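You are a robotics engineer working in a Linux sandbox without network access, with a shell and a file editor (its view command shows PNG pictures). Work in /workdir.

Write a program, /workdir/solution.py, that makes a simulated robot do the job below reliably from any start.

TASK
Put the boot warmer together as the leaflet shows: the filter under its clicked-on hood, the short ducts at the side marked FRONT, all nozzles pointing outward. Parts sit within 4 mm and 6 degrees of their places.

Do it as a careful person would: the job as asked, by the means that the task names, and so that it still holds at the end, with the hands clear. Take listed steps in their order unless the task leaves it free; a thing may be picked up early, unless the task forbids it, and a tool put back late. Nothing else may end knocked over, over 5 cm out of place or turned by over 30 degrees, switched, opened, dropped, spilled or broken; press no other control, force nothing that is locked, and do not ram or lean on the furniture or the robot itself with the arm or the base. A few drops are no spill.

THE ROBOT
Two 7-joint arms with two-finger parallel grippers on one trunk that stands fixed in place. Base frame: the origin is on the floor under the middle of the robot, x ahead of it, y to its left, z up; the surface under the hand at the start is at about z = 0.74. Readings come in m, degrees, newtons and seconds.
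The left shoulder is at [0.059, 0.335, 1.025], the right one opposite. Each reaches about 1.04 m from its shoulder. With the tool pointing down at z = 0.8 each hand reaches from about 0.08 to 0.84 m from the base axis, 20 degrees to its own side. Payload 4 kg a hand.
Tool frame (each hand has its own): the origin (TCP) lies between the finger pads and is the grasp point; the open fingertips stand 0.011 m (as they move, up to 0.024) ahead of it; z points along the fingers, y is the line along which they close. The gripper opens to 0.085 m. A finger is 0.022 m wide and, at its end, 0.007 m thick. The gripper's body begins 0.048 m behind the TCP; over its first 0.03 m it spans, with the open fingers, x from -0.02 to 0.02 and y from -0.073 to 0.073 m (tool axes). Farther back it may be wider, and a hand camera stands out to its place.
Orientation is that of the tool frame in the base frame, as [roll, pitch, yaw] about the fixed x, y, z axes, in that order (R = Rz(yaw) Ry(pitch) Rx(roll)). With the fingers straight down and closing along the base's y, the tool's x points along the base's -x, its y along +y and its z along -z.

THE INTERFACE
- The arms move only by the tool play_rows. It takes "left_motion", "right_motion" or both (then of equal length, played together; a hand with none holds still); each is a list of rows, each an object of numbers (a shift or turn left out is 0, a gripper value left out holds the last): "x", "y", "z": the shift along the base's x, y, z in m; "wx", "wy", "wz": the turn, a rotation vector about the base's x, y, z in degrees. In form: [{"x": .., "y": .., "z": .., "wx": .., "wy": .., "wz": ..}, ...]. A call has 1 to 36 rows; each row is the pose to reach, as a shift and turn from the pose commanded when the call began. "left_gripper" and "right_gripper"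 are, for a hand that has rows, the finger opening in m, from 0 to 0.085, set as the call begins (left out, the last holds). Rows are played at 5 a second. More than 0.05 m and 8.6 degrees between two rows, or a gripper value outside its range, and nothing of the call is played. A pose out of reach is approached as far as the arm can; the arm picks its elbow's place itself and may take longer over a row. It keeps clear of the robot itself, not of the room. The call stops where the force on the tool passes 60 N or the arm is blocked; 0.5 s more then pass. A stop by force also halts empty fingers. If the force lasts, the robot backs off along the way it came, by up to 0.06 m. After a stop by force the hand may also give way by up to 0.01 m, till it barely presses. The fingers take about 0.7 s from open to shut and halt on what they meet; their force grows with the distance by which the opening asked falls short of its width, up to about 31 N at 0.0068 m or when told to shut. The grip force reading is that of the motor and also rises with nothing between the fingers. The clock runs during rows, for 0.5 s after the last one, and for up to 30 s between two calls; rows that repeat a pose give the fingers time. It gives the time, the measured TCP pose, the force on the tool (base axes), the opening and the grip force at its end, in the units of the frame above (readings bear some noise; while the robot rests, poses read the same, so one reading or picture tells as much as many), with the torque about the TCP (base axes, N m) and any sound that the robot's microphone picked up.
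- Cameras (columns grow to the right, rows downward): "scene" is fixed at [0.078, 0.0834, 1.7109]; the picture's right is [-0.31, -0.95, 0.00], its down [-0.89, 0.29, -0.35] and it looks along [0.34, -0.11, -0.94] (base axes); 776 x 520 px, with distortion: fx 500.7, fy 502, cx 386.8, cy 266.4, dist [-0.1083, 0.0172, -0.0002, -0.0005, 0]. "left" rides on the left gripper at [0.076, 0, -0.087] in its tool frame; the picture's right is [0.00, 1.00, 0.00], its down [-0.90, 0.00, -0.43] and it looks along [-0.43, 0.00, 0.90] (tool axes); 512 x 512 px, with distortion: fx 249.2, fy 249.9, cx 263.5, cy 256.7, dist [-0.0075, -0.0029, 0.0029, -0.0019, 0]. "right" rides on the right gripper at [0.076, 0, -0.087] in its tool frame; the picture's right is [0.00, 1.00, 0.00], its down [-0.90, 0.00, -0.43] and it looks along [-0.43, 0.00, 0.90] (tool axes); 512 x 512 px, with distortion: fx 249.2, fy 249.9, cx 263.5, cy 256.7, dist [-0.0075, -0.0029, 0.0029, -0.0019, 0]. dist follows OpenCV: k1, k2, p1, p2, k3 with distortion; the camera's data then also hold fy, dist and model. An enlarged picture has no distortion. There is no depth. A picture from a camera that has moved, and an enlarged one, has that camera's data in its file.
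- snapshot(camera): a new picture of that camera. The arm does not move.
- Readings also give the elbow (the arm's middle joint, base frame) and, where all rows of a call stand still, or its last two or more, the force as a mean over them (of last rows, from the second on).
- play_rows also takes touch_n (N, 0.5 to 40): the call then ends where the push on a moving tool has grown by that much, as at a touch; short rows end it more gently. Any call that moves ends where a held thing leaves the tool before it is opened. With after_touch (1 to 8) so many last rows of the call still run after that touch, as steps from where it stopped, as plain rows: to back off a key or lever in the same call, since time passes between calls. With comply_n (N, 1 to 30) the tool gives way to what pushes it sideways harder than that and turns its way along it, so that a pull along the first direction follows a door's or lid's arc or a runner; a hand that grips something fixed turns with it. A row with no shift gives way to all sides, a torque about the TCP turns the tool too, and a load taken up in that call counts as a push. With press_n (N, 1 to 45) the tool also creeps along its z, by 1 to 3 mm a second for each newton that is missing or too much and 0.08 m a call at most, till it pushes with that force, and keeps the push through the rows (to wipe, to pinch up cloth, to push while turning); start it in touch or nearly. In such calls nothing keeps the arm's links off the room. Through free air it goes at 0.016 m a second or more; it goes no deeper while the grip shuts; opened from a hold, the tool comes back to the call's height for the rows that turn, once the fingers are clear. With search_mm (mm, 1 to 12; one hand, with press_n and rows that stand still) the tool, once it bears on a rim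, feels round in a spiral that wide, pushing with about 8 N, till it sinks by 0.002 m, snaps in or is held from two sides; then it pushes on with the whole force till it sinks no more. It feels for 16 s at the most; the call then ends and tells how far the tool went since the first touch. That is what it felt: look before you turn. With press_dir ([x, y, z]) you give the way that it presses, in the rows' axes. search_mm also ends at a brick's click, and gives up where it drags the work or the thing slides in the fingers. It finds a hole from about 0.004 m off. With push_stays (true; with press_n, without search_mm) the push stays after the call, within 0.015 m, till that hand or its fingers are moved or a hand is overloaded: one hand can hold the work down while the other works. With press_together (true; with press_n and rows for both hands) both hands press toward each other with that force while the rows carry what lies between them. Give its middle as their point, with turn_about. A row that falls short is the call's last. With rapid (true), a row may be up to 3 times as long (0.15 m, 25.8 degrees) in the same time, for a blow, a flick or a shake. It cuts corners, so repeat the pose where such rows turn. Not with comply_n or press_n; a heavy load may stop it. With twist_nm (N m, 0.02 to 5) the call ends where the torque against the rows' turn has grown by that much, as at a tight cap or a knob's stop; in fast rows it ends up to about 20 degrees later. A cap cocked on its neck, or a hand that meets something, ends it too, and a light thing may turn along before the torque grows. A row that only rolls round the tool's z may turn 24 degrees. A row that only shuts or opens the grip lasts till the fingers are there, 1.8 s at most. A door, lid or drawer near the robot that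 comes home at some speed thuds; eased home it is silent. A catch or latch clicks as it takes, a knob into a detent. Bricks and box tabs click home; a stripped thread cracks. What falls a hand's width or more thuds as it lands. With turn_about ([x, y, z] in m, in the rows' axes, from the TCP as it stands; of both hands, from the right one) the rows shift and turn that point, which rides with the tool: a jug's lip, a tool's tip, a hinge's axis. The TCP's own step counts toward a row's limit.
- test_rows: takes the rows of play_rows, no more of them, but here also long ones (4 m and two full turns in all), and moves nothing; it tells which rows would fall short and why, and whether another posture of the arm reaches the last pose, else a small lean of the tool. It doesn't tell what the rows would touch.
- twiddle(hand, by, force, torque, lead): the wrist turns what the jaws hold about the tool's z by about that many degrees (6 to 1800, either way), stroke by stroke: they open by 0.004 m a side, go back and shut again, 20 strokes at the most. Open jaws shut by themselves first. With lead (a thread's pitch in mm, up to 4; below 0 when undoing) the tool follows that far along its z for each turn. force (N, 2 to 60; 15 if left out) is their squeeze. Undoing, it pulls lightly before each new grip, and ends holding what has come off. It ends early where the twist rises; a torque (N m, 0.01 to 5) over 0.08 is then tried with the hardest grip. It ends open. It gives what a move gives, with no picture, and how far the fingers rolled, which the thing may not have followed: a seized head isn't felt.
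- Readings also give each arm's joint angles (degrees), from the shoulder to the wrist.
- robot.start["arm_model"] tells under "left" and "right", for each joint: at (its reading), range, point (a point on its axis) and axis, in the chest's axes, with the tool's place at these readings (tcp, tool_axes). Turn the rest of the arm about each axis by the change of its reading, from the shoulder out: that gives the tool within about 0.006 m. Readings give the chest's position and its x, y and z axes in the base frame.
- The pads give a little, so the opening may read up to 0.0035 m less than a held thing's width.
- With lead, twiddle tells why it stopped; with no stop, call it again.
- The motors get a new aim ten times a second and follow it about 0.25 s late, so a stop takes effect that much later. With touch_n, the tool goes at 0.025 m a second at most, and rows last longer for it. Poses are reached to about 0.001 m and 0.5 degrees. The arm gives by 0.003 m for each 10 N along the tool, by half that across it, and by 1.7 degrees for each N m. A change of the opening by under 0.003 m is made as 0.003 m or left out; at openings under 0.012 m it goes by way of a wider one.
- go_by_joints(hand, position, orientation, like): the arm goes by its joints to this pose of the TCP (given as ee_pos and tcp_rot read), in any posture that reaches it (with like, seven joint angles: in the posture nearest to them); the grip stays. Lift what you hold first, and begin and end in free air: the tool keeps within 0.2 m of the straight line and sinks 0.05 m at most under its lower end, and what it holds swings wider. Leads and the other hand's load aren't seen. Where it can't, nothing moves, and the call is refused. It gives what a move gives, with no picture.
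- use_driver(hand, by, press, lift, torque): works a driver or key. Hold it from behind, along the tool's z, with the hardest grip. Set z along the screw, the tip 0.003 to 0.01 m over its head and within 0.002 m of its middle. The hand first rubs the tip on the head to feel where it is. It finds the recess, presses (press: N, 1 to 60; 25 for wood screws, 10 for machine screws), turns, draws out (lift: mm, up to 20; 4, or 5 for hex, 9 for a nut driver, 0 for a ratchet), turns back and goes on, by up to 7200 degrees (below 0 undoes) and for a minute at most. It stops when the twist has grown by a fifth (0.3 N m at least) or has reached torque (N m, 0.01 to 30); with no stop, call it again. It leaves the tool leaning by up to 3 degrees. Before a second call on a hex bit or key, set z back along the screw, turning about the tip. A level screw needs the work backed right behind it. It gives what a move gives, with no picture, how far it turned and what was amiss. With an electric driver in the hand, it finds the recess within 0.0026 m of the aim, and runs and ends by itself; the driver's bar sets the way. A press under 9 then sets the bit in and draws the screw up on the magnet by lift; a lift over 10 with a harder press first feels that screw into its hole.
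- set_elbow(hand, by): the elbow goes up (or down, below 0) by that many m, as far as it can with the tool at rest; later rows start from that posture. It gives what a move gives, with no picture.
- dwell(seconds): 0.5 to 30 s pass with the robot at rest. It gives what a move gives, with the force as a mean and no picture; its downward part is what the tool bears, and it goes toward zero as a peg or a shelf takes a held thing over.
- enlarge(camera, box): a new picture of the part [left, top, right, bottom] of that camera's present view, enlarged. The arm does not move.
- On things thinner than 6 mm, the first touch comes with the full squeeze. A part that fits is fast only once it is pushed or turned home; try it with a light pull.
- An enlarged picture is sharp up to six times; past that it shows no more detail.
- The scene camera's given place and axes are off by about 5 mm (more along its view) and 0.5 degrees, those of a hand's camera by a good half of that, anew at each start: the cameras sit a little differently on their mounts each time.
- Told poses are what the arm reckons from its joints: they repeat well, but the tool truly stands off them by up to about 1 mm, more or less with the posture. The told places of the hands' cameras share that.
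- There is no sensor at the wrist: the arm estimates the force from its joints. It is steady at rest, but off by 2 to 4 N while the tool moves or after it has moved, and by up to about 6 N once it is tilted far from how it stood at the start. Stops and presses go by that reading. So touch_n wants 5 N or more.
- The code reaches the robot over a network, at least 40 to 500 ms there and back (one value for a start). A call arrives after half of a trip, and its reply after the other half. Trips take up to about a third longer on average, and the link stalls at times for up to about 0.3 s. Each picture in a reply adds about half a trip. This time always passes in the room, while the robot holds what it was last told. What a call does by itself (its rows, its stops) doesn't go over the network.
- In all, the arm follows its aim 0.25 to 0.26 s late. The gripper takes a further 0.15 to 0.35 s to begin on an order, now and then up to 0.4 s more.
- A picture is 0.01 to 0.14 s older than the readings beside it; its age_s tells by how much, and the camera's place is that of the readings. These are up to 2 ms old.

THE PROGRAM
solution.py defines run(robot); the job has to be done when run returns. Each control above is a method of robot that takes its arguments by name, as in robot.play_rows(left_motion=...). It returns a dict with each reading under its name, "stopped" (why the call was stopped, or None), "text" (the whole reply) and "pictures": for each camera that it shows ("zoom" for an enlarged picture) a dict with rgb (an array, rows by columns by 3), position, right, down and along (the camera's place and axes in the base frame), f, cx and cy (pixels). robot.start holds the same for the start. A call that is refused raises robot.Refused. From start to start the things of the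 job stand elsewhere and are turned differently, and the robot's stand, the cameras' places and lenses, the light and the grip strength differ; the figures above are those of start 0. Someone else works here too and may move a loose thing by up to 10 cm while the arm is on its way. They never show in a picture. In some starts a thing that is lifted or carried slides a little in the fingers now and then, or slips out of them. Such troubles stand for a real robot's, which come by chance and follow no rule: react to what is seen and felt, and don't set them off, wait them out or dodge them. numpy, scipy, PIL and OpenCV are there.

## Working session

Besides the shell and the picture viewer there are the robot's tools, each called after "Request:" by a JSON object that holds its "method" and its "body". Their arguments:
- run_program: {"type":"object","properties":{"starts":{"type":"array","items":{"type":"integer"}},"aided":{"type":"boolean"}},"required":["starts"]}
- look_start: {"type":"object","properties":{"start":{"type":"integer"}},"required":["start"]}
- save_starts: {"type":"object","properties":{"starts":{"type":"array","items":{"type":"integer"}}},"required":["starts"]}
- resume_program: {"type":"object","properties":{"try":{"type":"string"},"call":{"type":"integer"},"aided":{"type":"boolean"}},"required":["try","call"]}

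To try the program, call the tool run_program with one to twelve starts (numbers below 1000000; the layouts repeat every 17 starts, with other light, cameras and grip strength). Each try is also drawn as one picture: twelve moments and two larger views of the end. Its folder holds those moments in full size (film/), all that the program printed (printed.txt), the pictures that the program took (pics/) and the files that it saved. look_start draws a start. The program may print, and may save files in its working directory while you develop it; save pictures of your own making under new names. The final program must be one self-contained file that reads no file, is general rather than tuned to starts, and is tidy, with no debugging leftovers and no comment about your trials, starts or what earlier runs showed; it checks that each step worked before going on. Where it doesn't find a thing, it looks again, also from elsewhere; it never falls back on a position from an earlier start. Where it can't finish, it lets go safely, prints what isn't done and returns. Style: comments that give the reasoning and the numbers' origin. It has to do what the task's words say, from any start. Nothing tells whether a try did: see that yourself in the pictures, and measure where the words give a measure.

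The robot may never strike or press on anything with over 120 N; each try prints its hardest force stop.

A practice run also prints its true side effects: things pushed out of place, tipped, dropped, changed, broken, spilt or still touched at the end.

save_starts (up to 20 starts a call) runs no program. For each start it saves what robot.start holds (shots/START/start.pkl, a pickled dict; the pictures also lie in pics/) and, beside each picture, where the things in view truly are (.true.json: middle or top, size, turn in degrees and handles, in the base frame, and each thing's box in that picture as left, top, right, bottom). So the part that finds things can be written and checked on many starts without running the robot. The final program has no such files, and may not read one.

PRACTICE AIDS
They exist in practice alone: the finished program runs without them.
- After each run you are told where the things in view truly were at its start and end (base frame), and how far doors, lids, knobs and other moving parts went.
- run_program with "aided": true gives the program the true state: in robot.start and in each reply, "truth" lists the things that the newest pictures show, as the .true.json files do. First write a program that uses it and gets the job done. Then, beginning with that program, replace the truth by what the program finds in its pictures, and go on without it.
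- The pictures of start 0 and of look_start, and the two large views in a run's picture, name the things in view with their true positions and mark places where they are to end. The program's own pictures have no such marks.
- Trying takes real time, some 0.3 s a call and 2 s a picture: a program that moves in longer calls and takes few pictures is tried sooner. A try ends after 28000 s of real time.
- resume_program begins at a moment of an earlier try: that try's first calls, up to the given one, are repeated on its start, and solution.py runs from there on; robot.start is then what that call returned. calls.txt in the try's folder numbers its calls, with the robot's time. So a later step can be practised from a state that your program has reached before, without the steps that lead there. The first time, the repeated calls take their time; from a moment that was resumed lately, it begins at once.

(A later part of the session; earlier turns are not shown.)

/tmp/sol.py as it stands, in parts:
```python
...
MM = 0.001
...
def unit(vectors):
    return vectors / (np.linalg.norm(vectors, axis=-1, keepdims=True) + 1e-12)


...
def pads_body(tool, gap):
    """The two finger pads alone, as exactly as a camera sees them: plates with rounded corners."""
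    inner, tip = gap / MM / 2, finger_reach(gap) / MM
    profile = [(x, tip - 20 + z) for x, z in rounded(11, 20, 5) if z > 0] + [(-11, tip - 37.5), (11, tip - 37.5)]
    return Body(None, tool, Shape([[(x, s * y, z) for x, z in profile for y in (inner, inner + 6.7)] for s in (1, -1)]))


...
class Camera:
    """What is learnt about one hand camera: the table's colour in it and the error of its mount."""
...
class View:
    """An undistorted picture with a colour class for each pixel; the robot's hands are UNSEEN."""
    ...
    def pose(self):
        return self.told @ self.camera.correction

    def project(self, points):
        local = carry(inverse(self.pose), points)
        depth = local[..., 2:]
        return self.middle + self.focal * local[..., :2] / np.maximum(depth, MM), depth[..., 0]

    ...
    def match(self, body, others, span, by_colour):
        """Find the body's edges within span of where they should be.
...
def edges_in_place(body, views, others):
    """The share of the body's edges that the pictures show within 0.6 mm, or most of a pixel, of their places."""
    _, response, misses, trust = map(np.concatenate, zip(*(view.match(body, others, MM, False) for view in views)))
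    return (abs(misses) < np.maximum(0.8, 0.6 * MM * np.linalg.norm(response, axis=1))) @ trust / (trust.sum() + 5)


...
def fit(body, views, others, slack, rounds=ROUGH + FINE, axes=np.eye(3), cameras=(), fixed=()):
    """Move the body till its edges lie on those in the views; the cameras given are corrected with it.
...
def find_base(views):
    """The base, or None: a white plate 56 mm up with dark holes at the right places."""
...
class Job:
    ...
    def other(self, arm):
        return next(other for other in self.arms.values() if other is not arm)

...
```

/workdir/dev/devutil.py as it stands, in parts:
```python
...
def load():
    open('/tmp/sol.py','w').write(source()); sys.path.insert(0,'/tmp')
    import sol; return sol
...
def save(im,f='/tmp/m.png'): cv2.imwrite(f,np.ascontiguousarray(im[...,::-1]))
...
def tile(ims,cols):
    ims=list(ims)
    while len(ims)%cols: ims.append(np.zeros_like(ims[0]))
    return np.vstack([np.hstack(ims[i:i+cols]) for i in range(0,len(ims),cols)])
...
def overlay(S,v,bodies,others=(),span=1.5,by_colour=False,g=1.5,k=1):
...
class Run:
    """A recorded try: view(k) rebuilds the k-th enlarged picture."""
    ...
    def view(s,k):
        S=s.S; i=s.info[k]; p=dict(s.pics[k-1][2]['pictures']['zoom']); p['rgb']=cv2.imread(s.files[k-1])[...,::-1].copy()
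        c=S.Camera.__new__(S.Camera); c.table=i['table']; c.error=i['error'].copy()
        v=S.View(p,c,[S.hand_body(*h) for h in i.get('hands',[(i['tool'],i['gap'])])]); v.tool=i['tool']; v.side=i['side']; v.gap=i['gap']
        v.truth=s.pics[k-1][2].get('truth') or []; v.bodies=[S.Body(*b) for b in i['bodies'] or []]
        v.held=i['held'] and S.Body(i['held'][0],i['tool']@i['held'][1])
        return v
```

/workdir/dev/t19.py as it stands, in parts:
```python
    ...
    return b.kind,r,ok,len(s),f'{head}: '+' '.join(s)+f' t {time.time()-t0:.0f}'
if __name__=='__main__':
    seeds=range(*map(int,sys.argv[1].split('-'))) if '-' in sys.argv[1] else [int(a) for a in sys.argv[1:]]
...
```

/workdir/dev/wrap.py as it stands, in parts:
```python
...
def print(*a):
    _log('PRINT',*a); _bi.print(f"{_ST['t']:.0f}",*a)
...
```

Request:
{"method": "run_program", "body": {"starts": [27,29,30,32], "aided": true}}

```text
start 27: the program ran to its end; ended at 1512 s after 563 calls; force stops 0; side effects: none; picture: runs/016_start27/film.png
truly, at the start (base frame, m): boot warmer base middle [0.468, -0.013, 0.768], turned -101.0 degrees; long air duct middle [0.487, 0.158, 0.8], turned -73.0 degrees; orange nozzle middle [0.397, 0.157, 0.784], turned -75.0 degrees; long air duct middle [0.546, -0.161, 0.8], turned -100.0 degrees; orange nozzle middle [0.44, -0.217, 0.784], turned -87.0 degrees; short air duct middle [0.547, 0.236, 0.773], turned -81.0 degrees; orange nozzle middle [0.367, 0.239, 0.784], turned -133.0 degrees; short air duct middle [0.535, -0.251, 0.773], turned -60.0 degrees; orange nozzle middle [0.266, -0.177, 0.784], turned -65.0 degrees; charcoal filter middle [0.289, 0.114, 0.765], turned 166.0 degrees; filter hood middle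 [0.32, -0.027, 0.75], turned 50.0 degrees; silver stud middle [0.309, -0.385, 0.762], turned -90.0 degrees; red heel stud middle [0.309, -0.43, 0.765], turned -90.0 degrees; short stud block middle [0.309, -0.43, 0.749], turned -90.0 degrees; yellow toe cleat middle [0.309, -0.475, 0.762], turned -90.0 degrees; boot warmer leaflet middle [0.718, 0.04, 0.873], turned -81.0 degrees
truly, at the end (base frame, m): boot warmer base middle [0.484, 0.008, 0.768], turned -87.0 degrees; long air duct middle [0.529, -0.053, 0.84], turned -87.0 degrees; orange nozzle middle [0.397, 0.157, 0.784], turned -75.0 degrees; long air duct middle [0.522, 0.074, 0.84], turned 94.0 degrees; orange nozzle middle [0.44, -0.217, 0.784], turned -87.0 degrees; short air duct middle [0.547, 0.236, 0.773], turned -81.0 degrees; orange nozzle middle [0.367, 0.239, 0.784], turned -133.0 degrees; short air duct middle [0.535, -0.251, 0.773], turned -60.0 degrees; orange nozzle middle [0.266, -0.177, 0.784], turned -65.0 degrees; charcoal filter middle [0.484, 0.007, 0.787], turned -87.0 degrees; filter hood middle [0.484, 0.008, 0.807], turned 93.0 degrees; boot warmer leaflet middle [0.718, 0.04, 0.873], turned -81.0 degrees; silver stud middle [0.309, -0.385, 0.762], turned -90.0 degrees; red heel stud middle [0.309, -0.43, 0.765], turned -90.0 degrees; short stud block middle [0.309, -0.43, 0.749], turned -90.0 degrees
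143 Looking again: something seems to have been moved.
400 Looking again: the hood does not sit in its place.
694 Looking again: something seems to have been moved.
978 Looking again: cannot see how the long duct sits in the fingers.

start 29: the program ran to its end; ended at 798 s after 292 calls; force stops 0; side effects: none; picture: runs/016_start29/film.png
truly, at the start (base frame, m): boot warmer base middle [0.534, 0.125, 0.768], turned -10.0 degrees; long air duct middle [0.552, 0.257, 0.8], turned -78.0 degrees; orange nozzle middle [0.381, 0.271, 0.784], turned -53.0 degrees; long air duct middle [0.62, -0.035, 0.8], turned -117.0 degrees; orange nozzle middle [0.48, -0.072, 0.784], turned -77.0 degrees; short air duct middle [0.449, 0.35, 0.773], turned -128.0 degrees; orange nozzle middle [0.343, 0.361, 0.784], turned -105.0 degrees; short air duct middle [0.587, -0.099, 0.773], turned -111.0 degrees; orange nozzle middle [0.318, -0.101, 0.784], turned 34.0 degrees; charcoal filter middle [0.326, 0.166, 0.765], turned 41.0 degrees; filter hood middle [0.349, 0.092, 0.75], turned -110.0 degrees; silver stud middle [0.359, -0.285, 0.762], turned -90.0 degrees; red heel stud middle [0.359, -0.33, 0.765], turned -90.0 degrees; short stud block middle [0.359, -0.33, 0.749], turned -90.0 degrees; yellow toe cleat middle [0.359, -0.375, 0.762], turned -90.0 degrees; boot warmer leaflet middle [0.779, 0.014, 0.873], turned -93.0 degrees
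truly, at the end (base frame, m): boot warmer base middle [0.554, 0.123, 0.768], turned -12.0 degrees; long air duct middle [0.625, 0.151, 0.84], turned -12.0 degrees; orange nozzle middle [0.381, 0.271, 0.784], turned -53.0 degrees; long air duct middle [0.5, 0.178, 0.84], turned -12.0 degrees; orange nozzle middle [0.48, -0.072, 0.784], turned -77.0 degrees; short air duct middle [0.449, 0.35, 0.773], turned -128.0 degrees; orange nozzle middle [0.343, 0.361, 0.784], turned -105.0 degrees; short air duct middle [0.587, -0.099, 0.773], turned -111.0 degrees; orange nozzle middle [0.318, -0.101, 0.784], turned 34.0 degrees; charcoal filter middle [0.554, 0.124, 0.787], turned -12.0 degrees; filter hood middle [0.554, 0.123, 0.807], turned -12.0 degrees; red heel stud middle [0.359, -0.33, 0.765], turned -90.0 degrees; silver stud middle [0.359, -0.285, 0.762], turned -90.0 degrees; yellow toe cleat middle [0.359, -0.375, 0.762], turned -90.0 degrees; short stud block middle [0.359, -0.33, 0.749], turned -90.0 degrees; boot warmer leaflet middle [0.779, 0.014, 0.873], turned -93.0 degrees
180 Looking again: the base is not as it was thought to be.
601 Looking again: the base is not as it was thought to be.

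start 30: the program ran to its end; ended at 715 s after 296 calls; force stops 0; side effects: none; picture: runs/016_start30/film.png
truly, at the start (base frame, m): boot warmer base middle [0.49, -0.009, 0.768], turned -7.0 degrees; long air duct middle [0.474, 0.184, 0.8], turned -38.0 degrees; orange nozzle middle [0.378, 0.138, 0.784], turned -94.0 degrees; long air duct middle [0.484, -0.142, 0.8], turned -58.0 degrees; orange nozzle middle [0.401, -0.186, 0.784], turned -85.0 degrees; short air duct middle [0.547, 0.18, 0.773], turned -70.0 degrees; orange nozzle middle [0.269, 0.144, 0.784], turned -114.0 degrees; short air duct middle [0.496, -0.216, 0.773], turned -90.0 degrees; orange nozzle middle [0.333, -0.279, 0.784], turned -98.0 degrees; charcoal filter middle [0.325, -0.013, 0.765], turned -79.0 degrees; filter hood middle [0.334, -0.111, 0.75], turned -158.0 degrees; silver stud middle [0.309, -0.385, 0.762], turned -90.0 degrees; red heel stud middle [0.309, -0.43, 0.765], turned -90.0 degrees; short stud block middle [0.309, -0.43, 0.749], turned -90.0 degrees; boot warmer leaflet middle [0.717, -0.074, 0.873], turned -89.0 degrees; yellow toe cleat middle [0.309, -0.475, 0.762], turned -90.0 degrees
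truly, at the end (base frame, m): boot warmer base middle [0.489, -0.009, 0.768], turned -7.0 degrees; long air duct middle [0.558, 0.024, 0.84], turned 172.0 degrees; orange nozzle middle [0.378, 0.138, 0.784], turned -94.0 degrees; long air duct middle [0.431, 0.041, 0.84], turned -8.0 degrees; orange nozzle middle [0.401, -0.186, 0.784], turned -85.0 degrees; short air duct middle [0.547, 0.18, 0.773], turned -70.0 degrees; orange nozzle middle [0.269, 0.144, 0.784], turned -114.0 degrees; short air duct middle [0.496, -0.216, 0.773], turned -90.0 degrees; orange nozzle middle [0.333, -0.279, 0.784], turned -98.0 degrees; charcoal filter middle [0.489, -0.009, 0.787], turned 173.0 degrees; filter hood middle [0.489, -0.009, 0.807], turned 174.0 degrees; boot warmer leaflet middle [0.717, -0.074, 0.873], turned -89.0 degrees
150 Looking again: the base is not as it was thought to be.
537 Looking again: something seems to have been moved.

start 32: the program ran to its end; ended at 838 s after 338 calls; force stops 0; side effects: none; picture: runs/016_start32/film.png
truly, at the start (base frame, m): boot warmer base middle [0.493, 0.019, 0.768], turned -98.0 degrees; long air duct middle [0.546, 0.18, 0.8], turned -55.0 degrees; orange nozzle middle [0.397, 0.165, 0.784], turned -88.0 degrees; long air duct middle [0.526, -0.155, 0.8], turned 153.0 degrees; orange nozzle middle [0.331, -0.163, 0.784], turned -35.0 degrees; short air duct middle [0.447, 0.224, 0.773], turned -110.0 degrees; orange nozzle middle [0.276, 0.239, 0.784], turned 40.0 degrees; short air duct middle [0.449, -0.29, 0.773], turned 152.0 degrees; orange nozzle middle [0.316, -0.26, 0.784], turned -101.0 degrees; charcoal filter middle [0.346, 0.079, 0.765], turned 122.0 degrees; filter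 hood middle [0.34, 0.007, 0.75], turned 106.0 degrees; boot warmer leaflet middle [0.718, 0.047, 0.873], turned -84.0 degrees; silver stud middle [0.309, -0.385, 0.762], turned -90.0 degrees
truly, at the end (base frame, m): boot warmer base middle [0.493, 0.019, 0.768], turned -98.0 degrees; long air duct middle [0.543, 0.077, 0.84], turned 82.0 degrees; orange nozzle middle [0.397, 0.165, 0.784], turned -88.0 degrees; long air duct middle [0.526, -0.05, 0.84], turned 82.0 degrees; orange nozzle middle [0.331, -0.163, 0.784], turned -35.0 degrees; short air duct middle [0.447, 0.224, 0.773], turned -110.0 degrees; orange nozzle middle [0.276, 0.239, 0.784], turned 40.0 degrees; short air duct middle [0.449, -0.29, 0.773], turned 152.0 degrees; orange nozzle middle [0.316, -0.26, 0.784], turned -101.0 degrees; charcoal filter middle [0.493, 0.019, 0.787], turned 82.0 degrees; filter hood middle [0.493, 0.019, 0.807], turned -97.0 degrees; boot warmer leaflet middle [0.718, 0.047, 0.873], turned -84.0 degrees; silver stud middle [0.309, -0.385, 0.762], turned -90.0 degrees; red heel stud middle [0.309, -0.43, 0.765], turned -90.0 degrees; yellow toe cleat middle [0.309, -0.475, 0.762], turned -90.0 degrees; short stud block middle [0.309, -0.43, 0.749], turned -90.0 degrees
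331 Looking again: the base is not as it was thought to be.
684 Looking again: something seems to have been moved.
```

```bash
cd /workdir/dev; grep -v "refit base\|SCENE\|CAL" ../runs/016_start27/log.txt | cut -c1-215 | sed -n 1,62p
```

```text
[  89.5 c44 p20] PLAN place 0 filter direct left w 14.0 tilt 0 0 from [291.0, 115.0, 765.0] lean 0 to [469.0, -13.0, 787.0] lean 0 real 90
[ 125.2 c52 p22]   refit filter [-0.7, -0.6, -0.0] 0.0 [0.96, 0.96, 0.95] vs truth [0.9, 0.5, -0.0] yaw -0.3 lean 0.0/0
[ 130.8 c55 p22]   feel 0.4 F [0.0, 0.4, 0.2]
[ 136.7 c59 p22]   gap 14.0
[ 138.4 c60 p22] CHAOS base [-39.9, -47.5, 0.0]
[ 143.0 c62 p23]   stray 952
[ 143.0 c62 p23] PRINT Looking again: something seems to have been moved.
[ 170.3 c71 p24]   feel 14.7 F [-1.1, 0.8, 0.3]
[ 241.0 c100 p32] PLAN place 0 filter direct right w 14.0 tilt 0 0 from [292.0, 116.0, 765.0] lean 0 to [469.0, -13.0, 787.0] lean 0 real 244
[ 296.4 c108 p34]   refit filter [2.5, -2.4, 0.0] 0.4 [0.94, 0.96, 0.91] vs truth [4.3, -0.9, 0.0] yaw -0.3 lean 0.0/0
[ 303.5 c112 p34]   feel 0.3 F [-0.3, -1.1, 1.6]
[ 304.9 c113 p34]   gap 14.4
[ 311.2 c118 p37]   held [0.3, 2.7, 0.0] turn [1.1, 0.1, 1.3] n 3 0.82 [0.91, 0.71] vs truth [0.6, 2.7, 0.2] yaw -1.2 lean 1.1/1
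[ 324.0 c123 p37]   feel 6.3 F [1.1, 0.1, 2.0]
[ 327.9 c127 p39]   seated? filter 0.87 ([0.9, -0.4, -0.0], 0.8) vs truth [1.5, 2.8, -0.0] yaw -0.2 lean 0.0/0
[ 327.9 c127 p39] PLAN place 1 hood direct right w 25.0 tilt 0 0 from [321.0, -27.0, 750.0] lean 0 to [468.0, -10.0, 806.0] lean 0 real 302
[ 352.1 c137 p41]   refit hood [1.9, 2.4, 0.0] 0.2 [0.91, 0.92, 0.93] vs truth [3.0, 2.7, 0.5] yaw 0.2 lean 0.0/0
[ 352.1 c137 p41]   way up [0.93, 0.84, 0.89, 0.89]
[ 359.4 c141 p41]   feel 0.1 F [-0.5, 1.3, 2.2]
[ 365.1 c145 p41]   gap 24.8
[ 369.6 c150 p44]   held [-0.5, 0.4, -0.0] turn [-0.0, -1.1, 0.1] n 3 0.81 [0.89, 0.88] vs truth [0.3, -0.2, 1.2] yaw -0.1 lean 1.4/0
[ 379.1 c154 p44]   feel 22.9 F [0.3, 0.2, 1.8]
[ 380.5 c158 p47]   held [-0.1, -0.6, -0.0] turn [-0.2, -0.1, -0.4] n 3 0.8 [0.89, 0.89] vs truth [0.4, -0.6, 1.3] yaw 0.3 lean 0.3/1
[ 390.0 c162 p47]   feel 23.0 F [-0.5, 0.5, 2.9]
[ 396.6 c163 p47]    play {'press_n': 10, 'press_dir': [0, 0, -1], 'search_mm': 3} z [467.7, -13.5, 831.6] F [0.2, -0.8, 3.3] stopped in row 4 (right hand): it sank and bears again, or is held from two sides; the co
[ 396.6 c163 p47] CHAOS no press
[ 400.2 c167 p49]   seated? hood 0.74 ([0.4, -0.6, 3.4], 0.7) False
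[ 400.2 c167 p49] PRINT Looking again: the hood does not sit in its place.
[ 528.9 c205 p58]   feel 7.4 F [0.8, -0.3, 2.2]
[ 530.5 c206 p58]    play {'press_n': 20, 'press_dir': [0, 0, -1]} z [469.3, -12.8, 841.5] F [-2.7, -3.4, 20.3]   
[ 532.2 c207 p58]    play {'press_n': 32, 'press_dir': [0, 0, -1]} z [468.8, -13.3, 840.3] F [-9.0, -7.8, 32.6]  HEARD snap 
[ 533.8 c208 p58]    play {'press_n': 6, 'press_dir': [0, 0, -1]} z [468.8, -13.4, 840.8] F [-2.1, -1.5, 6.2]   
[ 535.4 c209 p58] PLAN place 2 long duct direct right w 32.6 tilt 0 0 from [547.0, -162.0, 800.0] lean 0 to [498.0, -84.0, 840.0] lean 0 real 459
[ 556.7 c219 p60]   refit long duct [-0.8, -3.6, 0.0] 2.0 [0.77, 0.81, 0.81] vs truth [0.6, -4.2, 0.5] yaw 1.6 lean 0.1/0
[ 556.7 c219 p60]   way up [0.81, 0.85]
[ 556.7 c219 p60] PLAN place 2 long duct direct left w 32.6 tilt 0 0 from [489.0, 158.0, 800.0] lean 0 to [498.0, -84.0, 840.0] lean 0 real 474
[ 579.9 c229 p62]   refit long duct [-1.4, -0.1, 0.0] 1.2 [0.94, 0.94, 0.94] vs truth [1.1, 0.2, 0.5] yaw -0.3 lean 0.0/0
[ 585.9 c231 p62]   feel -0.1 F [0.2, 0.3, 0.0]
[ 591.8 c235 p62]   gap 32.4
[ 596.9 c240 p65]   held [0.0, -0.1, 0.0] turn [0.4, 0.2, -0.0] n 3 0.87 [0.84, 0.74] vs truth [1.4, -0.0, 0.1] yaw 0.1 lean 0.3/0
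[ 607.7 c244 p65]   feel 6.4 F [-0.7, 2.5, 1.3]
[ 611.3 c248 p67]   seated? long duct 0.87 ([0.0, 0.3, 0.3], 0.3) vs truth [0.9, 0.6, 0.5] yaw 0.0 lean 0.1/0
[ 611.3 c248 p67] PLAN place 3 long duct DETOUR right w 44.6 tilt -40 50 from [548.0, -164.0, 811.0] lean 178 to [300.0, 12.0, 756.0] lean 90 real 518
[ 643.6 c258 p69]   refit long duct [2.3, 1.5, 3.3] 2.9 [0.83, 0.81, 0.81] vs truth [4.0, -1.8, 14.2] yaw 0.4 lean 178.8/0
[ 643.6 c258 p69]   way up [0.83, 0.89]
[ 643.6 c258 p69] PLAN place 3 long duct direct right w 32.6 tilt 1 0 from [550.0, -162.0, 803.0] lean 1 to [523.0, 42.0, 840.0] lean 0 real 537
[ 674.3 c268 p71]   refit long duct [-2.3, -2.8, -0.0] 0.2 [0.77, 0.78, 0.82] vs truth [1.4, -4.2, 3.1] yaw 0.3 lean 0.5/0
[ 674.3 c268 p71]   way up [0.82, 0.83]
[ 681.8 c271 p71]   feel -0.7 F [-0.1, -1.2, 3.9]
[ 688.0 c275 p71]   gap 32.8
[ 689.6 c276 p71] CHAOS base [-31.4, 51.6, 0.0]
[ 694.0 c278 p72]   stray 10084
[ 694.0 c278 p72] PRINT Looking again: something seems to have been moved.
[ 720.2 c286 p73]   feel 17.7 F [0.0, 0.0, 3.5]
[ 796.8 c316 p81] PLAN place 3 long duct direct right w 44.6 tilt 0 0 from [550.0, -165.0, 800.0] lean 0 to [523.0, 74.0, 840.0] lean 0 real 648
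[ 833.6 c324 p83]   refit long duct [2.7, 0.7, 0.0] 2.3 [0.78, 0.78, 0.75] vs truth [3.5, -0.5, 0.5] yaw -0.5 lean 0.1/0
[ 833.6 c324 p83]   way up [0.78, 0.86]
[ 833.6 c324 p83] PLAN place 3 long duct DETOUR right w 32.6 tilt -39 50 from [553.0, -164.0, 810.0] lean 178 to [276.0, 164.0, 762.0] lean 90 real 672
[ 868.4 c334 p85]   refit long duct [1.0, -2.1, 11.2] 9.1 [0.66, 0.89, 0.9] vs truth [4.7, -1.8, 20.8] yaw 0.7 lean 172.4/0
[ 879.5 c339 p85]   feel -0.3 F [-1.0, 2.8, -0.4]
[ 882.9 c341 p85]   gap 32.4
[ 897.9 c348 p88]   held [-4.0, -1.0, -4.3] turn [-0.5, -6.6, 0.2] n 49 0.91 [0.45, 0.41] vs truth [-16.2, -11.1, -1.8] yaw -0.7 lean 83.3/97
```

```bash
cd /workdir/dev; grep "SCENE" ../runs/016_start2[79]/log.txt | cut -c9-105;  grep -h -A12 "CHAOS no press" ../runs/016_start{29,30,32}/log.txt | grep "play\|feel\|CHAOS\|seated?\|PLAN" | cut -c1-190
```

```text
016_start27/log.txt:[  89.5 c44 p20] SCENE 6 views; base [468.8, -12.9, 770.0] -100.9 seated [] [
016_start27/log.txt:[ 241.0 c100 p32] SCENE 6 views; base [469.0, -12.9, 770.0] -100.8 seated [] 
016_start27/log.txt:[ 476.0 c196 p57] SCENE 6 views; base [468.8, -13.3, 770.0] -100.9 seated [0,
016_start27/log.txt:[ 796.8 c316 p81] SCENE 6 views; base [484.4, 7.9, 770.0] -87.0 seated [0, 1,
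016_start27/log.txt:[1081.3 c420 p106] SCENE 6 views; base [484.6, 8.0, 770.0] -86.9 seated [0, 1
016_start27/log.txt:[1277.5 c468 p122] SCENE 14 views; base [484.2, 7.9, 769.9] -87.0 seated [0, 
016_start29/log.txt:[ 103.1 c46 p20] SCENE 6 views; base [534.3, 125.1, 770.0] -10.1 seated [] [-
016_start29/log.txt:[ 290.2 c105 p33] SCENE 6 views; base [553.8, 123.7, 769.9] -11.8 seated [] [
016_start29/log.txt:[ 709.2 c265 p68] SCENE 6 views; base [553.8, 123.5, 770.0] -11.9 seated [0, 
[ 450.8 c160 p45] CHAOS no press
[ 454.8 c164 p47]   seated? hood 0.89 ([0.6, -0.6, 1.5], 0.6) vs truth [0.1, -0.1, -1.5] yaw -0.1 lean 0.1/0
[ 489.0 c176 p48]   feel 7.1 F [0.4, 0.9, 0.5]
[ 490.8 c177 p48]    play {'press_n': 20, 'press_dir': [0, 0, -1]} z [553.7, 123.8, 840.6] F [-4.7, 4.4, 18.4]  HEARD snap 
[ 492.5 c178 p48]    play {'press_n': 6, 'press_dir': [0, 0, -1]} z [553.7, 123.8, 840.7] F [-1.6, 2.7, 5.1]   
[ 494.2 c179 p48] PLAN place 2 long duct direct left w 32.6 tilt 0 0 from [552.0, 258.0, 801.0] lean 0 to [625.0, 152.0, 840.0] lean 0 real 447
[ 523.3 c191 p50]   feel 0.0 F [1.3, 0.9, -0.9]
[ 547.0 c204 p53]   feel 5.3 F [1.1, 0.4, -0.1]
[ 550.9 c208 p55]   seated? long duct 0.83 ([-0.1, 0.0, 0.3], 0.2) vs truth [0.2, 0.4, 0.4] yaw -0.0 lean 0.0/0
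[ 388.1 c156 p45] CHAOS no press
[ 391.5 c160 p47]   seated? hood 0.9 ([-0.7, -1.3, 0.9], 1.4) vs truth [-0.4, -1.4, -1.5] yaw -0.1 lean 0.0/0
[ 423.4 c173 p48]   feel 7.4 F [-0.7, -0.1, 0.9]
[ 424.9 c174 p48]    play {'press_n': 20, 'press_dir': [0, 0, -1]} z [490.1, -7.5, 841.7] F [-4.5, -2.0, 20.0]   
[ 426.4 c175 p48]    play {'press_n': 32, 'press_dir': [0, 0, -1]} z [489.4, -8.0, 840.9] F [-8.0, -5.2, 31.7]  HEARD snap 
[ 427.9 c176 p48]    play {'press_n': 6, 'press_dir': [0, 0, -1]} z [489.4, -8.0, 841.1] F [-1.5, 0.6, 6.4]   
[ 429.4 c177 p48] PLAN place 2 long duct direct left w 32.6 tilt 0 0 from [475.0, 185.0, 800.0] lean 0 to [558.0, 25.0, 840.0] lean 0 real 430
[ 462.7 c190 p50]   feel 0.3 F [-0.8, -0.6, 0.5]
[ 486.4 c204 p53]   feel 6.1 F [-0.2, 0.5, 0.7]
[ 558.6 c205 p61] CHAOS no press
[ 561.9 c209 p63]   seated? hood 0.87 ([0.3, -0.4, 1.8], 0.5) vs truth [-0.9, -0.1, -1.5] yaw -0.5 lean 0.0/0
[ 590.2 c222 p64]   feel 7.6 F [0.8, -0.8, 0.1]
[ 591.6 c223 p64]    play {'press_n': 20, 'press_dir': [0, 0, -1]} z [492.1, 19.0, 840.4] F [-5.0, 3.0, 19.4]  HEARD snap 
[ 593.1 c224 p64]    play {'press_n': 6, 'press_dir': [0, 0, -1]} z [492.1, 19.0, 840.7] F [-0.3, -0.2, 5.2]   
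[ 594.5 c225 p64] PLAN place 2 long duct direct right w 32.6 tilt 0 0 from [528.0, -155.0, 800.0] lean 0 to [526.0, -50.0, 840.0] lean 0 real 535
[ 623.9 c239 p66]   feel -0.3 F [0.5, 0.1, 1.5]
[ 640.9 c250 p69]   feel 6.2 F [1.1, 0.0, 2.1]
[ 644.2 c254 p71]   seated? long duct 0.91 ([-0.1, 0.2, 0.1], 0.2) vs truth [-0.6, 0.3, 0.4] yaw 0.1 lean 0.1/0
```

```bash
cd /workdir/dev; grep "CAL" ../runs/01[1256]_*/log.txt | sed 's#../runs/##; s#/log.txt:.*CAL##' | awk '!s[substr($1,5)]++'; sed -n 3,12p ../runs/016_start29/log.txt | cut -c1-200; python3 - <<'E'
from devutil import *
S=load(); R=Run(S,'016_start27'); ims=[]
for k in (5,6):
    i=R.info[k]; p=dict(R.pics[k-1][2]['pictures']['zoom']); p['rgb']=cv2.imread(R.files[k-1])[...,::-1].copy()
    c=S.Camera.__new__(S.Camera); c.table=i['table']; c.error=[j['error'] for n,j in R.info.items() if n>18 and j['side']==i['side']][0]
    v=S.View(p,c,[]); ims.append(cv2.resize(overlay(S,v,[S.pads_body(i['tool'],i['gap'])],span=1,g=2.2),(700,700)))
save(tile(ims,2))
E
```

```text
011_start17 [[-1.37, 0.26, -2.14, -0.03, -0.15, -0.24], [-0.61, 2.75, 1.96, -0.28, -0.07, 0.01]]
011_start19 [[-1.05, -0.21, 0.26, 0.26, -0.11, -0.11], [-3.27, -0.31, -4.95, -0.1, 0.27, -0.19]]
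011_start22 [[1.88, -0.19, -0.27, -0.05, -0.02, -0.0], [1.35, 1.35, -0.41, -0.2, 0.08, -0.07]]
011_start26 [[0.36, 1.55, -1.24, -0.07, 0.06, 0.04], [-0.61, -0.86, 2.02, -0.0, 0.13, -0.01]]
012_start18 [[2.74, 0.35, -3.98, -0.01, -0.19, 0.28], [1.22, 2.23, -2.8, 0.04, -0.1, -0.2]]
012_start20 [[-1.46, 2.81, 0.36, -0.15, 0.04, 0.26], [-0.69, -0.6, 0.39, -0.01, -0.25, -0.12]]
012_start21 [[-2.37, 2.64, 2.87, 0.03, -0.12, 0.24], [2.45, 0.68, 1.97, 0.04, 0.12, 0.01]]
012_start23 [[0.65, 2.71, 4.61, 0.29, 0.05, -0.01], [-0.81, -6.4, -7.55, -0.97, 0.71, -0.13]]
012_start24 [[-2.63, 1.96, -4.44, -0.18, 0.06, -0.36], [0.74, 1.43, 3.16, 0.15, 0.31, 0.16]]
012_start25 [[2.89, 4.19, 3.0, 0.05, -0.29, 0.18], [0.11, 2.5, -1.2, 0.26, 0.01, 0.01]]
012_start28 [[-1.8, 0.97, 1.01, 0.26, 0.02, -0.39], [-1.68, 1.98, 0.72, -0.08, 0.22, -0.23]]
012_start31 [[-1.6, 1.99, 8.05, 0.24, 0.07, -0.15], [-1.03, 1.59, 6.52, -0.05, 0.56, -0.34]]
016_start27 [[-2.0, 2.59, -4.36, 0.15, -0.2, 0.2], [3.14, 0.46, 2.74, -0.11, -0.4, -0.06]] [0.85, 0.66]
016_start29 [[1.36, 2.79, -5.31, -0.29, -0.26, 0.2], [-1.58, 0.96, -0.61, -0.05, 0.22, 0.13]] [0.89, 0.78]
016_start30 [[-2.27, 1.17, 3.13, 0.21, 0.42, 0.34], [0.18, -1.17, 5.71, -0.12, 0.22, 0.33]] [0.8, 0.88]
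016_start32 [[2.7, 4.45, -1.66, 0.0, -0.12, 0.17], [2.0, 1.97, -0.38, 0.14, -0.22, -0.08]] [0.76, 0.82]
[ 103.1 c46 p20] PLAN place 0 filter direct left w 14.0 tilt 0 0 from [326.0, 166.0, 765.0] lean 0 to [534.0, 125.0, 787.0] lean 0 real 153
[ 157.5 c54 p22]   refit filter [-0.1, -0.1, -0.0] 0.2 [0.91, 0.91, 0.88] vs truth [-0.4, 0.4, -0.0] yaw 0.6 lean 0.0/0
[ 165.2 c58 p22]   feel -0.1 F [1.3, -0.5, -0.4]
[ 171.4 c62 p22]   gap 14.0
[ 173.1 c63 p22] CHAOS base [63.1, 1.7, 0.0]
[ 179.8 c67 p24] PRINT Looking again: the base is not as it was thought to be.
[ 211.1 c76 p25]   feel 17.4 F [1.0, 2.4, 2.5]
[ 290.2 c105 p33] SCENE 6 views; base [553.8, 123.7, 769.9] -11.8 seated [] [-0.18, -0.12, -0.12, -0.08, -0.09, -0.16, -0.08, -0.05, -0.06, -0.04] loose no[481,-71,784]0/0.80 no[382,271,784]0/0.80 no[
[ 290.2 c105 p33] PLAN place 0 filter direct left w 60.0 tilt 0 0 from [324.0, 169.0, 765.0] lean 0 to [554.0, 124.0, 787.0] lean 0 real 327
[ 347.7 c113 p35]   refit filter [0.2, -0.1, -0.0] 1.8 [0.92, 0.91, 0.93] vs truth [0.1, 0.6, -0.0] yaw -0.2 lean 0.0/0
```

View /tmp/m.png

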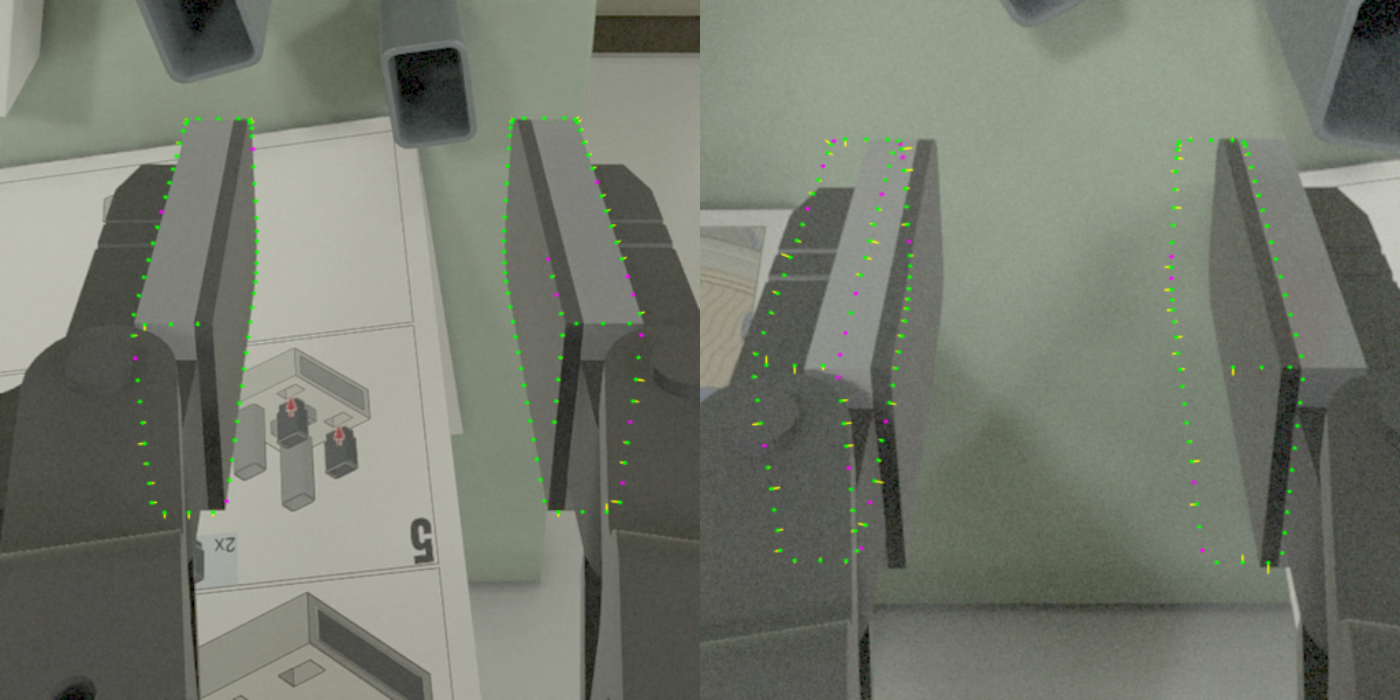

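```bash
cd /workdir/dev; export OMP_NUM_THREADS=1; cat > t30.py <<'E'
from devutil import *
import itertools
from scipy import ndimage
from multiprocessing import Pool
S=load(); cv2.setNumThreads(1); MM=1e-3
def calib_data(name):
    R=Run(S,name); cams={}; pads=[]
    for k in (5,6):
        i=R.info[k]; p=dict(R.pics[k-1][2]['pictures']['zoom']); p['rgb']=cv2.imread(R.files[k-1])[...,::-1].copy()
        c=S.Camera.__new__(S.Camera); c.table=i['table']; c.error=np.zeros(6); cams[i['side']]=c
        pads.append((S.View(p,c,[]),S.pads_body(i['tool'],i['gap'])))
    en=[R.view(k) for k in range(8,19,2)]
    for v in en: v.camera=cams[v.side]
    base=S.find_base([R.view(3),R.view(4)])
    return R,list(cams.values()),pads,en,base
def grain(v):
    g=cv2.GaussianBlur(v.rgb,(0,0),1); d=np.linalg.norm(g[:,2:]-g[:,:-2],axis=2)/2
    return np.median(d/(0.01*(g.mean(2)[:,1:-1]+30)))
def one(name):
    R,cams,pads,en,base=calib_data(name)
    rounds=[(7,False),(4,False),(2,False)]+S.FINE
    base=S.fit(base,en,[],S.STANDING,rounds,cameras=cams)[0]; out=[]
    for v,b in pads:
        first=v.camera.error; res=[]
        for x,y in itertools.product(np.arange(-6,7,2)*MM,repeat=2):
            v.camera.error=first+[x,y,0,0,0,0]; S.fit(b,[],[],S.STANDING,S.FINE,cameras=[v.camera],fixed=[(v,b)])
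            res.append((round(S.edges_in_place(b,[v],[]),2),v.camera.error/S.IN_SI))
        res.sort(key=lambda r:-r[0]); other=[r for r in res if np.linalg.norm((r[1]-res[0][1])[:2])>2][0]
        out.append(f"grain {grain(v):.2f} first {(first/S.IN_SI)[:3].round(1)} best {res[0][0]} {res[0][1][:3].round(1)} other {other[0]}")
    return name[4:]+' '+' | '.join(out)
def names():
    d={}
    for f in sorted(glob.glob('/workdir/runs/01[1-9]_*')+glob.glob('/workdir/runs/0[2-9]*')): d[f.split('_')[-1]]=os.path.basename(f)
    return list(d.values())
if __name__=='__main__':
    with Pool(2) as p:
        for o in p.imap(one,names()): print(o)
E
time python3 t30.py
```

```text
start17 grain 0.86 first [-1.   0.3 -1.6] best 0.92 [-1.4  0.8 -1.5] other 0.7 | grain 0.66 first [-2.4  3.2  2. ] best 0.79 [0.5 3.1 2.2] other 0.61
start19 grain 1.18 first [-0.2 -0.7  0.7] best 0.9 [-1.2 -0.1  1.4] other 0.64 | grain 0.88 first [-4.1  0.7 -4.6] best 0.85 [-2.5  0.3 -3.8] other 0.6
start22 grain 0.81 first [ 1.5 -0.1 -0.3] best 0.87 [ 0.2 -0.2 -0.2] other 0.75 | grain 0.42 first [ 1.1  1.4 -0.1] best 0.8 [1.4 2.2 0. ] other 0.64
start26 grain 0.84 first [ 0.2  1.3 -0.3] best 0.88 [ 0.4  1.9 -0.5] other 0.66 | grain 0.33 first [ 1.2 -1.9  2.2] best 0.78 [-0.3 -0.2  3.2] other 0.26
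start18 grain 0.57 first [ 2.5  0.1 -4.1] best 0.87 [ 2.7  0.4 -3.8] other 0.71 | grain 1.37 first [ 1.9  0.5 -3.1] best 0.91 [ 0.9  2.3 -2.8] other 0.71
start20 grain 0.51 first [-0.   1.8  0.3] best 0.81 [-0.8  2.6  0.2] other 0.61 | grain 1.09 first [-1.7 -1.4  0.1] best 0.82 [-1.1 -0.7  1.5] other 0.65
start21 grain 0.81 first [-2.7  2.9  3.1] best 0.83 [-1.3  1.6  2. ] other 0.68 | grain 0.49 first [ 2.4 -0.3  1.7] best 0.7 [2.  0.6 1.3] other 0.45
start23 grain 1.06 first [3.1 2.3 5.1] best 0.9 [0.7 2.  4.7] other 0.75 | grain 0.51 first [ 0.1  3.  -4.8] best 0.79 [ 2.3  1.7 -4.1] other 0.47
start24 grain 0.32 first [-1.4  2.  -4.1] best 0.78 [-2.4  2.5 -6.3] other 0.34 | grain 0.41 first [1.1 1.3 3. ] best 0.82 [1.  1.1 3.6] other 0.57
start25 grain 1.04 first [3.3 3.8 3.3] best 0.74 [-0.2  2.7  1.3] other 0.64 | grain 0.52 first [-2.6  1.8 -1.2] best 0.82 [-0.1  1.6  0.4] other 0.35
start28 grain 0.60 first [-2.2 -0.8  0.8] best 0.81 [-1.   0.7  1.1] other 0.62 | grain 0.97 first [-1.3  2.6  0.8] best 0.89 [-0.8  2.   0.1] other 0.72
start31 grain 1.16 first [-1.9  1.2  7.8] best 0.7 [0.8 0.3 6.2] other 0.67 | grain 0.40 first [0.2 0.4 6.2] best 0.8 [0.1 1.4 5.6] other 0.52
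start27 grain 0.77 first [-0.9  2.3 -4.7] best 0.9 [-1.7  2.3 -4.1] other 0.57 | grain 1.24 first [-1.6  0.4  4.6] best 0.78 [2.1 0.  3. ] other 0.66
start29 grain 0.84 first [ 0.7  2.5 -5.4] best 0.92 [ 0.2  3.  -5.6] other 0.68 | grain 0.63 first [-1.9  0.3 -0.7] best 0.82 [-1.3  1.1 -0.4] other 0.59
start30 grain 0.93 first [ 1.2 -0.1  3.1] best 0.87 [-2.2  1.   3.4] other 0.71 | grain 0.61 first [-0.1 -1.8  5.8] best 0.88 [ 0.3 -0.9  5.7] other 0.37
start32 grain 0.35 first [ 1.7  3.6 -1.7] best 0.76 [ 1.8  3.9 -3.2] other 0.59 | grain 0.56 first [ 3.5  0.9 -1.1] best 0.89 [1.8 1.3 0.3] other 0.56
real	0m18.051s
user	0m33.758s
sys	0m0.665s
```

```bash
cd /workdir/dev; export OMP_NUM_THREADS=1; cat > t31.py <<'E'
from t30 import *
def one(name):
    R,cams,pads,en,base=calib_data(name)
    rounds=[(7,False),(4,False),(2,False)]+S.FINE
    base=S.fit(base,en,[],S.STANDING,rounds,cameras=cams)[0]; out=[]
    for v,b in pads:
        first=v.camera.error; rgb=v.rgb; s=f"{(first/S.IN_SI)[:2].round(1)}"
        for blur in (1.,2.):
            res=[]; v.rgb=cv2.GaussianBlur(rgb,(0,0),blur)
            for x,y in itertools.product(np.arange(-6,7,2)*MM,repeat=2):
                v.camera.error=first+[x,y,0,0,0,0]; S.fit(b,[],[],S.STANDING,S.FINE,cameras=[v.camera],fixed=[(v,b)])
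                res.append((round(S.edges_in_place(b,[v],[]),2),v.camera.error/S.IN_SI))
            res.sort(key=lambda r:-r[0]); other=[r for r in res if np.linalg.norm((r[1]-res[0][1])[:2])>2][0]
            s+=f" {res[0][0]}/{other[0]} {res[0][1][:3].round(1)}"
        out.append(s)
    return name[9:]+' '+' | '.join(out)
with Pool(2) as p:
    for o in p.imap(one,names()): print(o)
E
time python3 t31.py
```

```text
17 [-1.   0.3] 0.82/0.39 [-1.3  0.7 -1.1] 0.67/0.48 [-1.5  0.7 -1. ] | [-2.4  3.2] 0.69/0.5 [-0.2  3.5  3.3] 0.52/0.39 [0.1 3.6 2.1]
19 [-0.2 -0.7] 0.85/0.43 [-1.1 -0.3  1.7] 0.69/0.23 [-1.1 -0.3  1.5] | [-4.1  0.7] 0.76/0.44 [-2.5  0.4 -4.5] 0.56/0.32 [-2.6  0.2 -3.8]
22 [ 1.5 -0.1] 0.76/0.52 [1.5 0.2 0.7] 0.66/0.19 [1.8 0.2 0.9] | [1.1 1.4] 0.77/0.5 [1.5 2.  0.5] 0.68/0.29 [1.3 2.1 0.1]
26 [0.2 1.3] 0.77/0.55 [ 0.2  1.8 -1.6] 0.63/0.44 [-0.2  1.9 -0.2] | [ 1.2 -1.9] 0.76/0.22 [-0.5 -0.4  2.8] 0.71/0.38 [-0.1 -0.2  3.2]
18 [2.5 0.1] 0.81/0.5 [ 2.2  0.3 -4.5] 0.47/0.45 [ 1.4  1.2 -8.2] | [1.9 0.5] 0.85/0.57 [ 1.   2.3 -2.8] 0.64/0.42 [ 1.8  2.1 -3.2]
20 [-0.   1.8] 0.75/0.59 [-1.5  3.   0.5] 0.65/0.26 [-0.6  2.8 -0.4] | [-1.7 -1.4] 0.76/0.55 [-0.9 -0.7  1.5] 0.63/0.26 [-1.  -0.7  1.2]
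21 [-2.7  2.9] 0.82/0.46 [-1.7  1.8  2.6] 0.68/0.31 [-2.5  2.3  2.6] | [ 2.4 -0.3] 0.63/0.39 [2.2 0.6 1.5] 0.49/0.34 [1.7 0.4 1.1]
23 [3.1 2.3] 0.86/0.61 [0.8 2.  2.9] 0.72/0.42 [-0.   1.9  3.2] | [0.1 3. ] 0.7/0.39 [ 2.1  1.7 -4. ] 0.6/0.33 [ 2.1  1.8 -4.4]
24 [-1.4  2. ] 0.76/0.38 [-2.4  1.9 -5.7] 0.64/0.3 [-1.6  2.3 -7.3] | [1.1 1.3] 0.76/0.43 [0.8 1.1 3.5] 0.69/0.38 [1.3 1.1 4.1]
25 [3.3 3.8] 0.66/0.53 [0.9 2.8 2.9] 0.62/0.3 [1.3 3.3 2.4] | [-2.6  1.8] 0.77/0.43 [-0.1  1.5  0.5] 0.73/0.41 [-0.   1.3  0.3]
28 [-2.2 -0.8] 0.74/0.48 [-1.   0.7  1.1] 0.68/0.35 [-1.9  0.4  1.5] | [-1.3  2.6] 0.8/0.66 [-1.4  2.2 -0.7] 0.64/0.45 [-1.   2.   0.5]
31 [-1.9  1.2] 0.72/0.52 [-0.5  1.2  7.4] 0.6/0.3 [-1.5  1.3  8.1] | [0.2 0.4] 0.77/0.55 [-0.4  1.8  6.3] 0.69/0.46 [-0.1  1.8  6.5]
27 [-0.9  2.3] 0.8/0.5 [-2.3  2.5 -3.4] 0.65/0.37 [-2.6  2.5 -4.1] | [-1.6  0.4] 0.71/0.68 [-1.4 -0.4  7.9] 0.61/0.35 [-1.   1.2  3.9]
29 [0.7 2.5] 0.81/0.52 [ 0.5  3.1 -5.2] 0.63/0.21 [ 0.6  3.1 -4.7] | [-1.9  0.3] 0.75/0.46 [-0.6  1.  -1.2] 0.67/0.24 [-1.2  1.2 -0.5]
30 [ 1.2 -0.1] 0.8/0.53 [-1.5  0.5  2.1] 0.66/0.29 [-1.3  0.5  2.3] | [-0.1 -1.8] 0.79/0.23 [ 0.5 -0.6  5.5] 0.68/0.17 [ 0.3 -0.9  5.5]
32 [1.7 3.6] 0.65/0.45 [ 1.7  3.7 -2.8] 0.6/0.41 [ 1.6  4.3 -3.9] | [3.5 0.9] 0.76/0.54 [ 1.8  1.9 -0.1] 0.65/0.44 [ 1.7  1.8 -0.1]
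real	0m22.689s
user	0m42.744s
sys	0m0.849s
```

```bash
cd /workdir/dev; export OMP_NUM_THREADS=1; cat > t32.py <<'E'
from t30 import *
def dense(view,pads,blur,power):
    points,response=view.match(pads,[],MM,False)[:2]
    axes=view.pose[:3,:3]; across=S.unit(response@axes[:,:2])
    slopes=np.stack(np.gradient(cv2.GaussianBlur(np.log(view.rgb+30),(0,0),blur),axis=(1,0)),-1)
    shifts=np.mgrid[-8:8.1:.5,-8:8.1:.5,-4:5].reshape(3,-1).T*MM
    c,r=view.project(points-(shifts@axes.T)[:,None])[0].round().astype(int).clip(0,len(slopes)-1).transpose(2,0,1)
    sc=(np.linalg.norm(np.einsum('spck,pk->spc',slopes[r,c],across),axis=-1)**power).mean(1)
    b=sc.argmax(); far=np.linalg.norm((shifts-shifts[b])[:,:2],axis=1)>2.1*MM; m=np.median(sc)
    return shifts[b],(sc[far].max()-m)/(sc[b]-m)
def one(name):
    R,cams,pads,en,base=calib_data(name)
    rounds=[(7,False),(4,False),(2,False)]+S.FINE
    base=S.fit(base,en,[],S.STANDING,rounds,cameras=cams)[0]; out=[]
    for v,b in pads:
        first=v.camera.error; s=''
        for blur,power in ((1.5,.5),(2,.3),(2,1)):
            sh,m=dense(v,b,blur,power); s+=f" {(first[:3]+sh)*1e3}".replace('\n','') if 0 else f" {((first[:3]+sh)*1e3).round(1).tolist()}{m:.2f}".replace(', ',',')
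        out.append(s)
    return name[9:]+' '+' | '.join(out)
if __name__=='__main__':
  with Pool(2) as p:
    for o in p.imap(one,names()): print(o)
E
time python3 t32.py
```

```text
17  [-1.5,0.3,-2.6]0.57 [-1.5,0.3,-2.6]0.61 [-1.5,0.3,-2.6]0.61 |  [-0.9,3.2,2.0]0.50 [-0.9,3.2,2.0]0.56 [-0.9,3.2,3.0]0.49
19  [-0.7,-0.2,0.7]0.57 [-0.7,-0.2,0.7]0.59 [-0.7,-0.2,0.7]0.63 |  [-3.6,-0.3,-5.6]0.69 [-3.6,-0.3,-5.6]0.69 [-3.6,-0.3,-5.6]0.70
22  [1.5,-0.1,0.7]0.61 [1.5,-0.1,0.7]0.64 [1.5,-0.1,0.7]0.63 |  [1.1,1.4,-0.1]0.49 [1.1,1.4,-0.1]0.59 [1.1,1.4,-0.1]0.50
26  [0.2,1.3,-1.3]0.61 [0.2,1.3,-1.3]0.63 [0.2,1.3,-1.3]0.63 |  [-0.3,-0.9,2.2]0.61 [-0.3,-0.9,2.2]0.66 [-0.3,-0.9,2.2]0.62
18  [2.5,0.1,-4.1]0.53 [2.5,0.1,-4.1]0.60 [2.5,0.1,-4.1]0.54 |  [1.4,1.5,-3.1]0.60 [1.4,1.5,-4.1]0.67 [1.4,1.5,-3.1]0.61
20  [-1.0,2.3,0.3]0.56 [-1.0,2.3,0.3]0.59 [-1.0,2.3,0.3]0.65 |  [-0.7,-1.4,1.1]0.52 [-0.7,-1.4,1.1]0.56 [-0.7,-1.4,1.1]0.55
21  [-2.7,2.4,2.1]0.64 [-2.7,2.4,2.1]0.65 [-2.7,2.4,2.1]0.62 |  [2.4,0.2,1.7]0.50 [2.4,0.2,1.7]0.53 [2.4,0.2,1.7]0.52
23  [1.6,2.3,4.1]0.55 [1.6,2.3,4.1]0.60 [1.6,2.3,4.1]0.54 |  [2.1,2.0,-4.8]0.65 [2.1,2.0,-4.8]0.61 [1.6,2.0,-4.8]0.69
24  [-2.4,2.0,-6.1]0.61 [-2.4,2.0,-6.1]0.67 [-2.4,2.0,-6.1]0.61 |  [0.6,0.8,3.0]0.53 [0.6,0.8,3.0]0.57 [0.6,0.8,3.0]0.64
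25  [2.8,3.8,3.3]0.59 [2.8,3.8,3.3]0.63 [2.8,3.8,3.3]0.64 |  [-0.6,1.3,-1.2]0.43 [-0.6,1.3,-1.2]0.53 [-0.6,1.3,-1.2]0.43
28  [-2.2,0.2,-0.2]0.62 [-2.2,0.2,-0.2]0.60 [-2.2,0.2,-0.2]0.68 |  [-1.8,1.6,-1.2]0.59 [-1.8,1.6,-1.2]0.65 [-1.8,1.6,-0.2]0.58
31  [-1.9,1.7,6.8]0.68 [-1.9,1.7,6.8]0.68 [-1.9,1.7,6.8]0.71 |  [-0.8,0.9,6.2]0.52 [-0.8,0.9,6.2]0.60 [-0.8,0.9,6.2]0.53
27  [-1.9,2.3,-4.7]0.59 [-1.9,2.3,-4.7]0.68 [-1.9,2.3,-3.7]0.62 |  [-2.1,0.9,4.6]0.42 [-2.1,0.9,4.6]0.51 [-2.1,0.9,4.6]0.46
29  [1.2,2.5,-5.4]0.53 [1.2,2.5,-5.4]0.62 [1.2,2.5,-5.4]0.55 |  [-1.4,0.8,-0.7]0.63 [-1.4,0.8,-0.7]0.69 [-1.4,0.8,-0.7]0.64
30  [-1.3,0.4,2.1]0.57 [-1.3,0.4,2.1]0.62 [-1.3,0.4,2.1]0.57 |  [-0.1,-1.8,4.8]0.63 [-0.1,-1.8,4.8]0.68 [-0.1,-1.8,4.8]0.64
32  [2.7,4.1,-2.7]0.60 [2.7,4.1,-2.7]0.64 [2.7,4.1,-2.7]0.61 |  [2.5,1.4,-1.1]0.64 [2.5,1.4,-1.1]0.66 [2.5,1.4,-1.1]0.68
real	0m21.194s
user	0m38.453s
sys	0m2.520s
```

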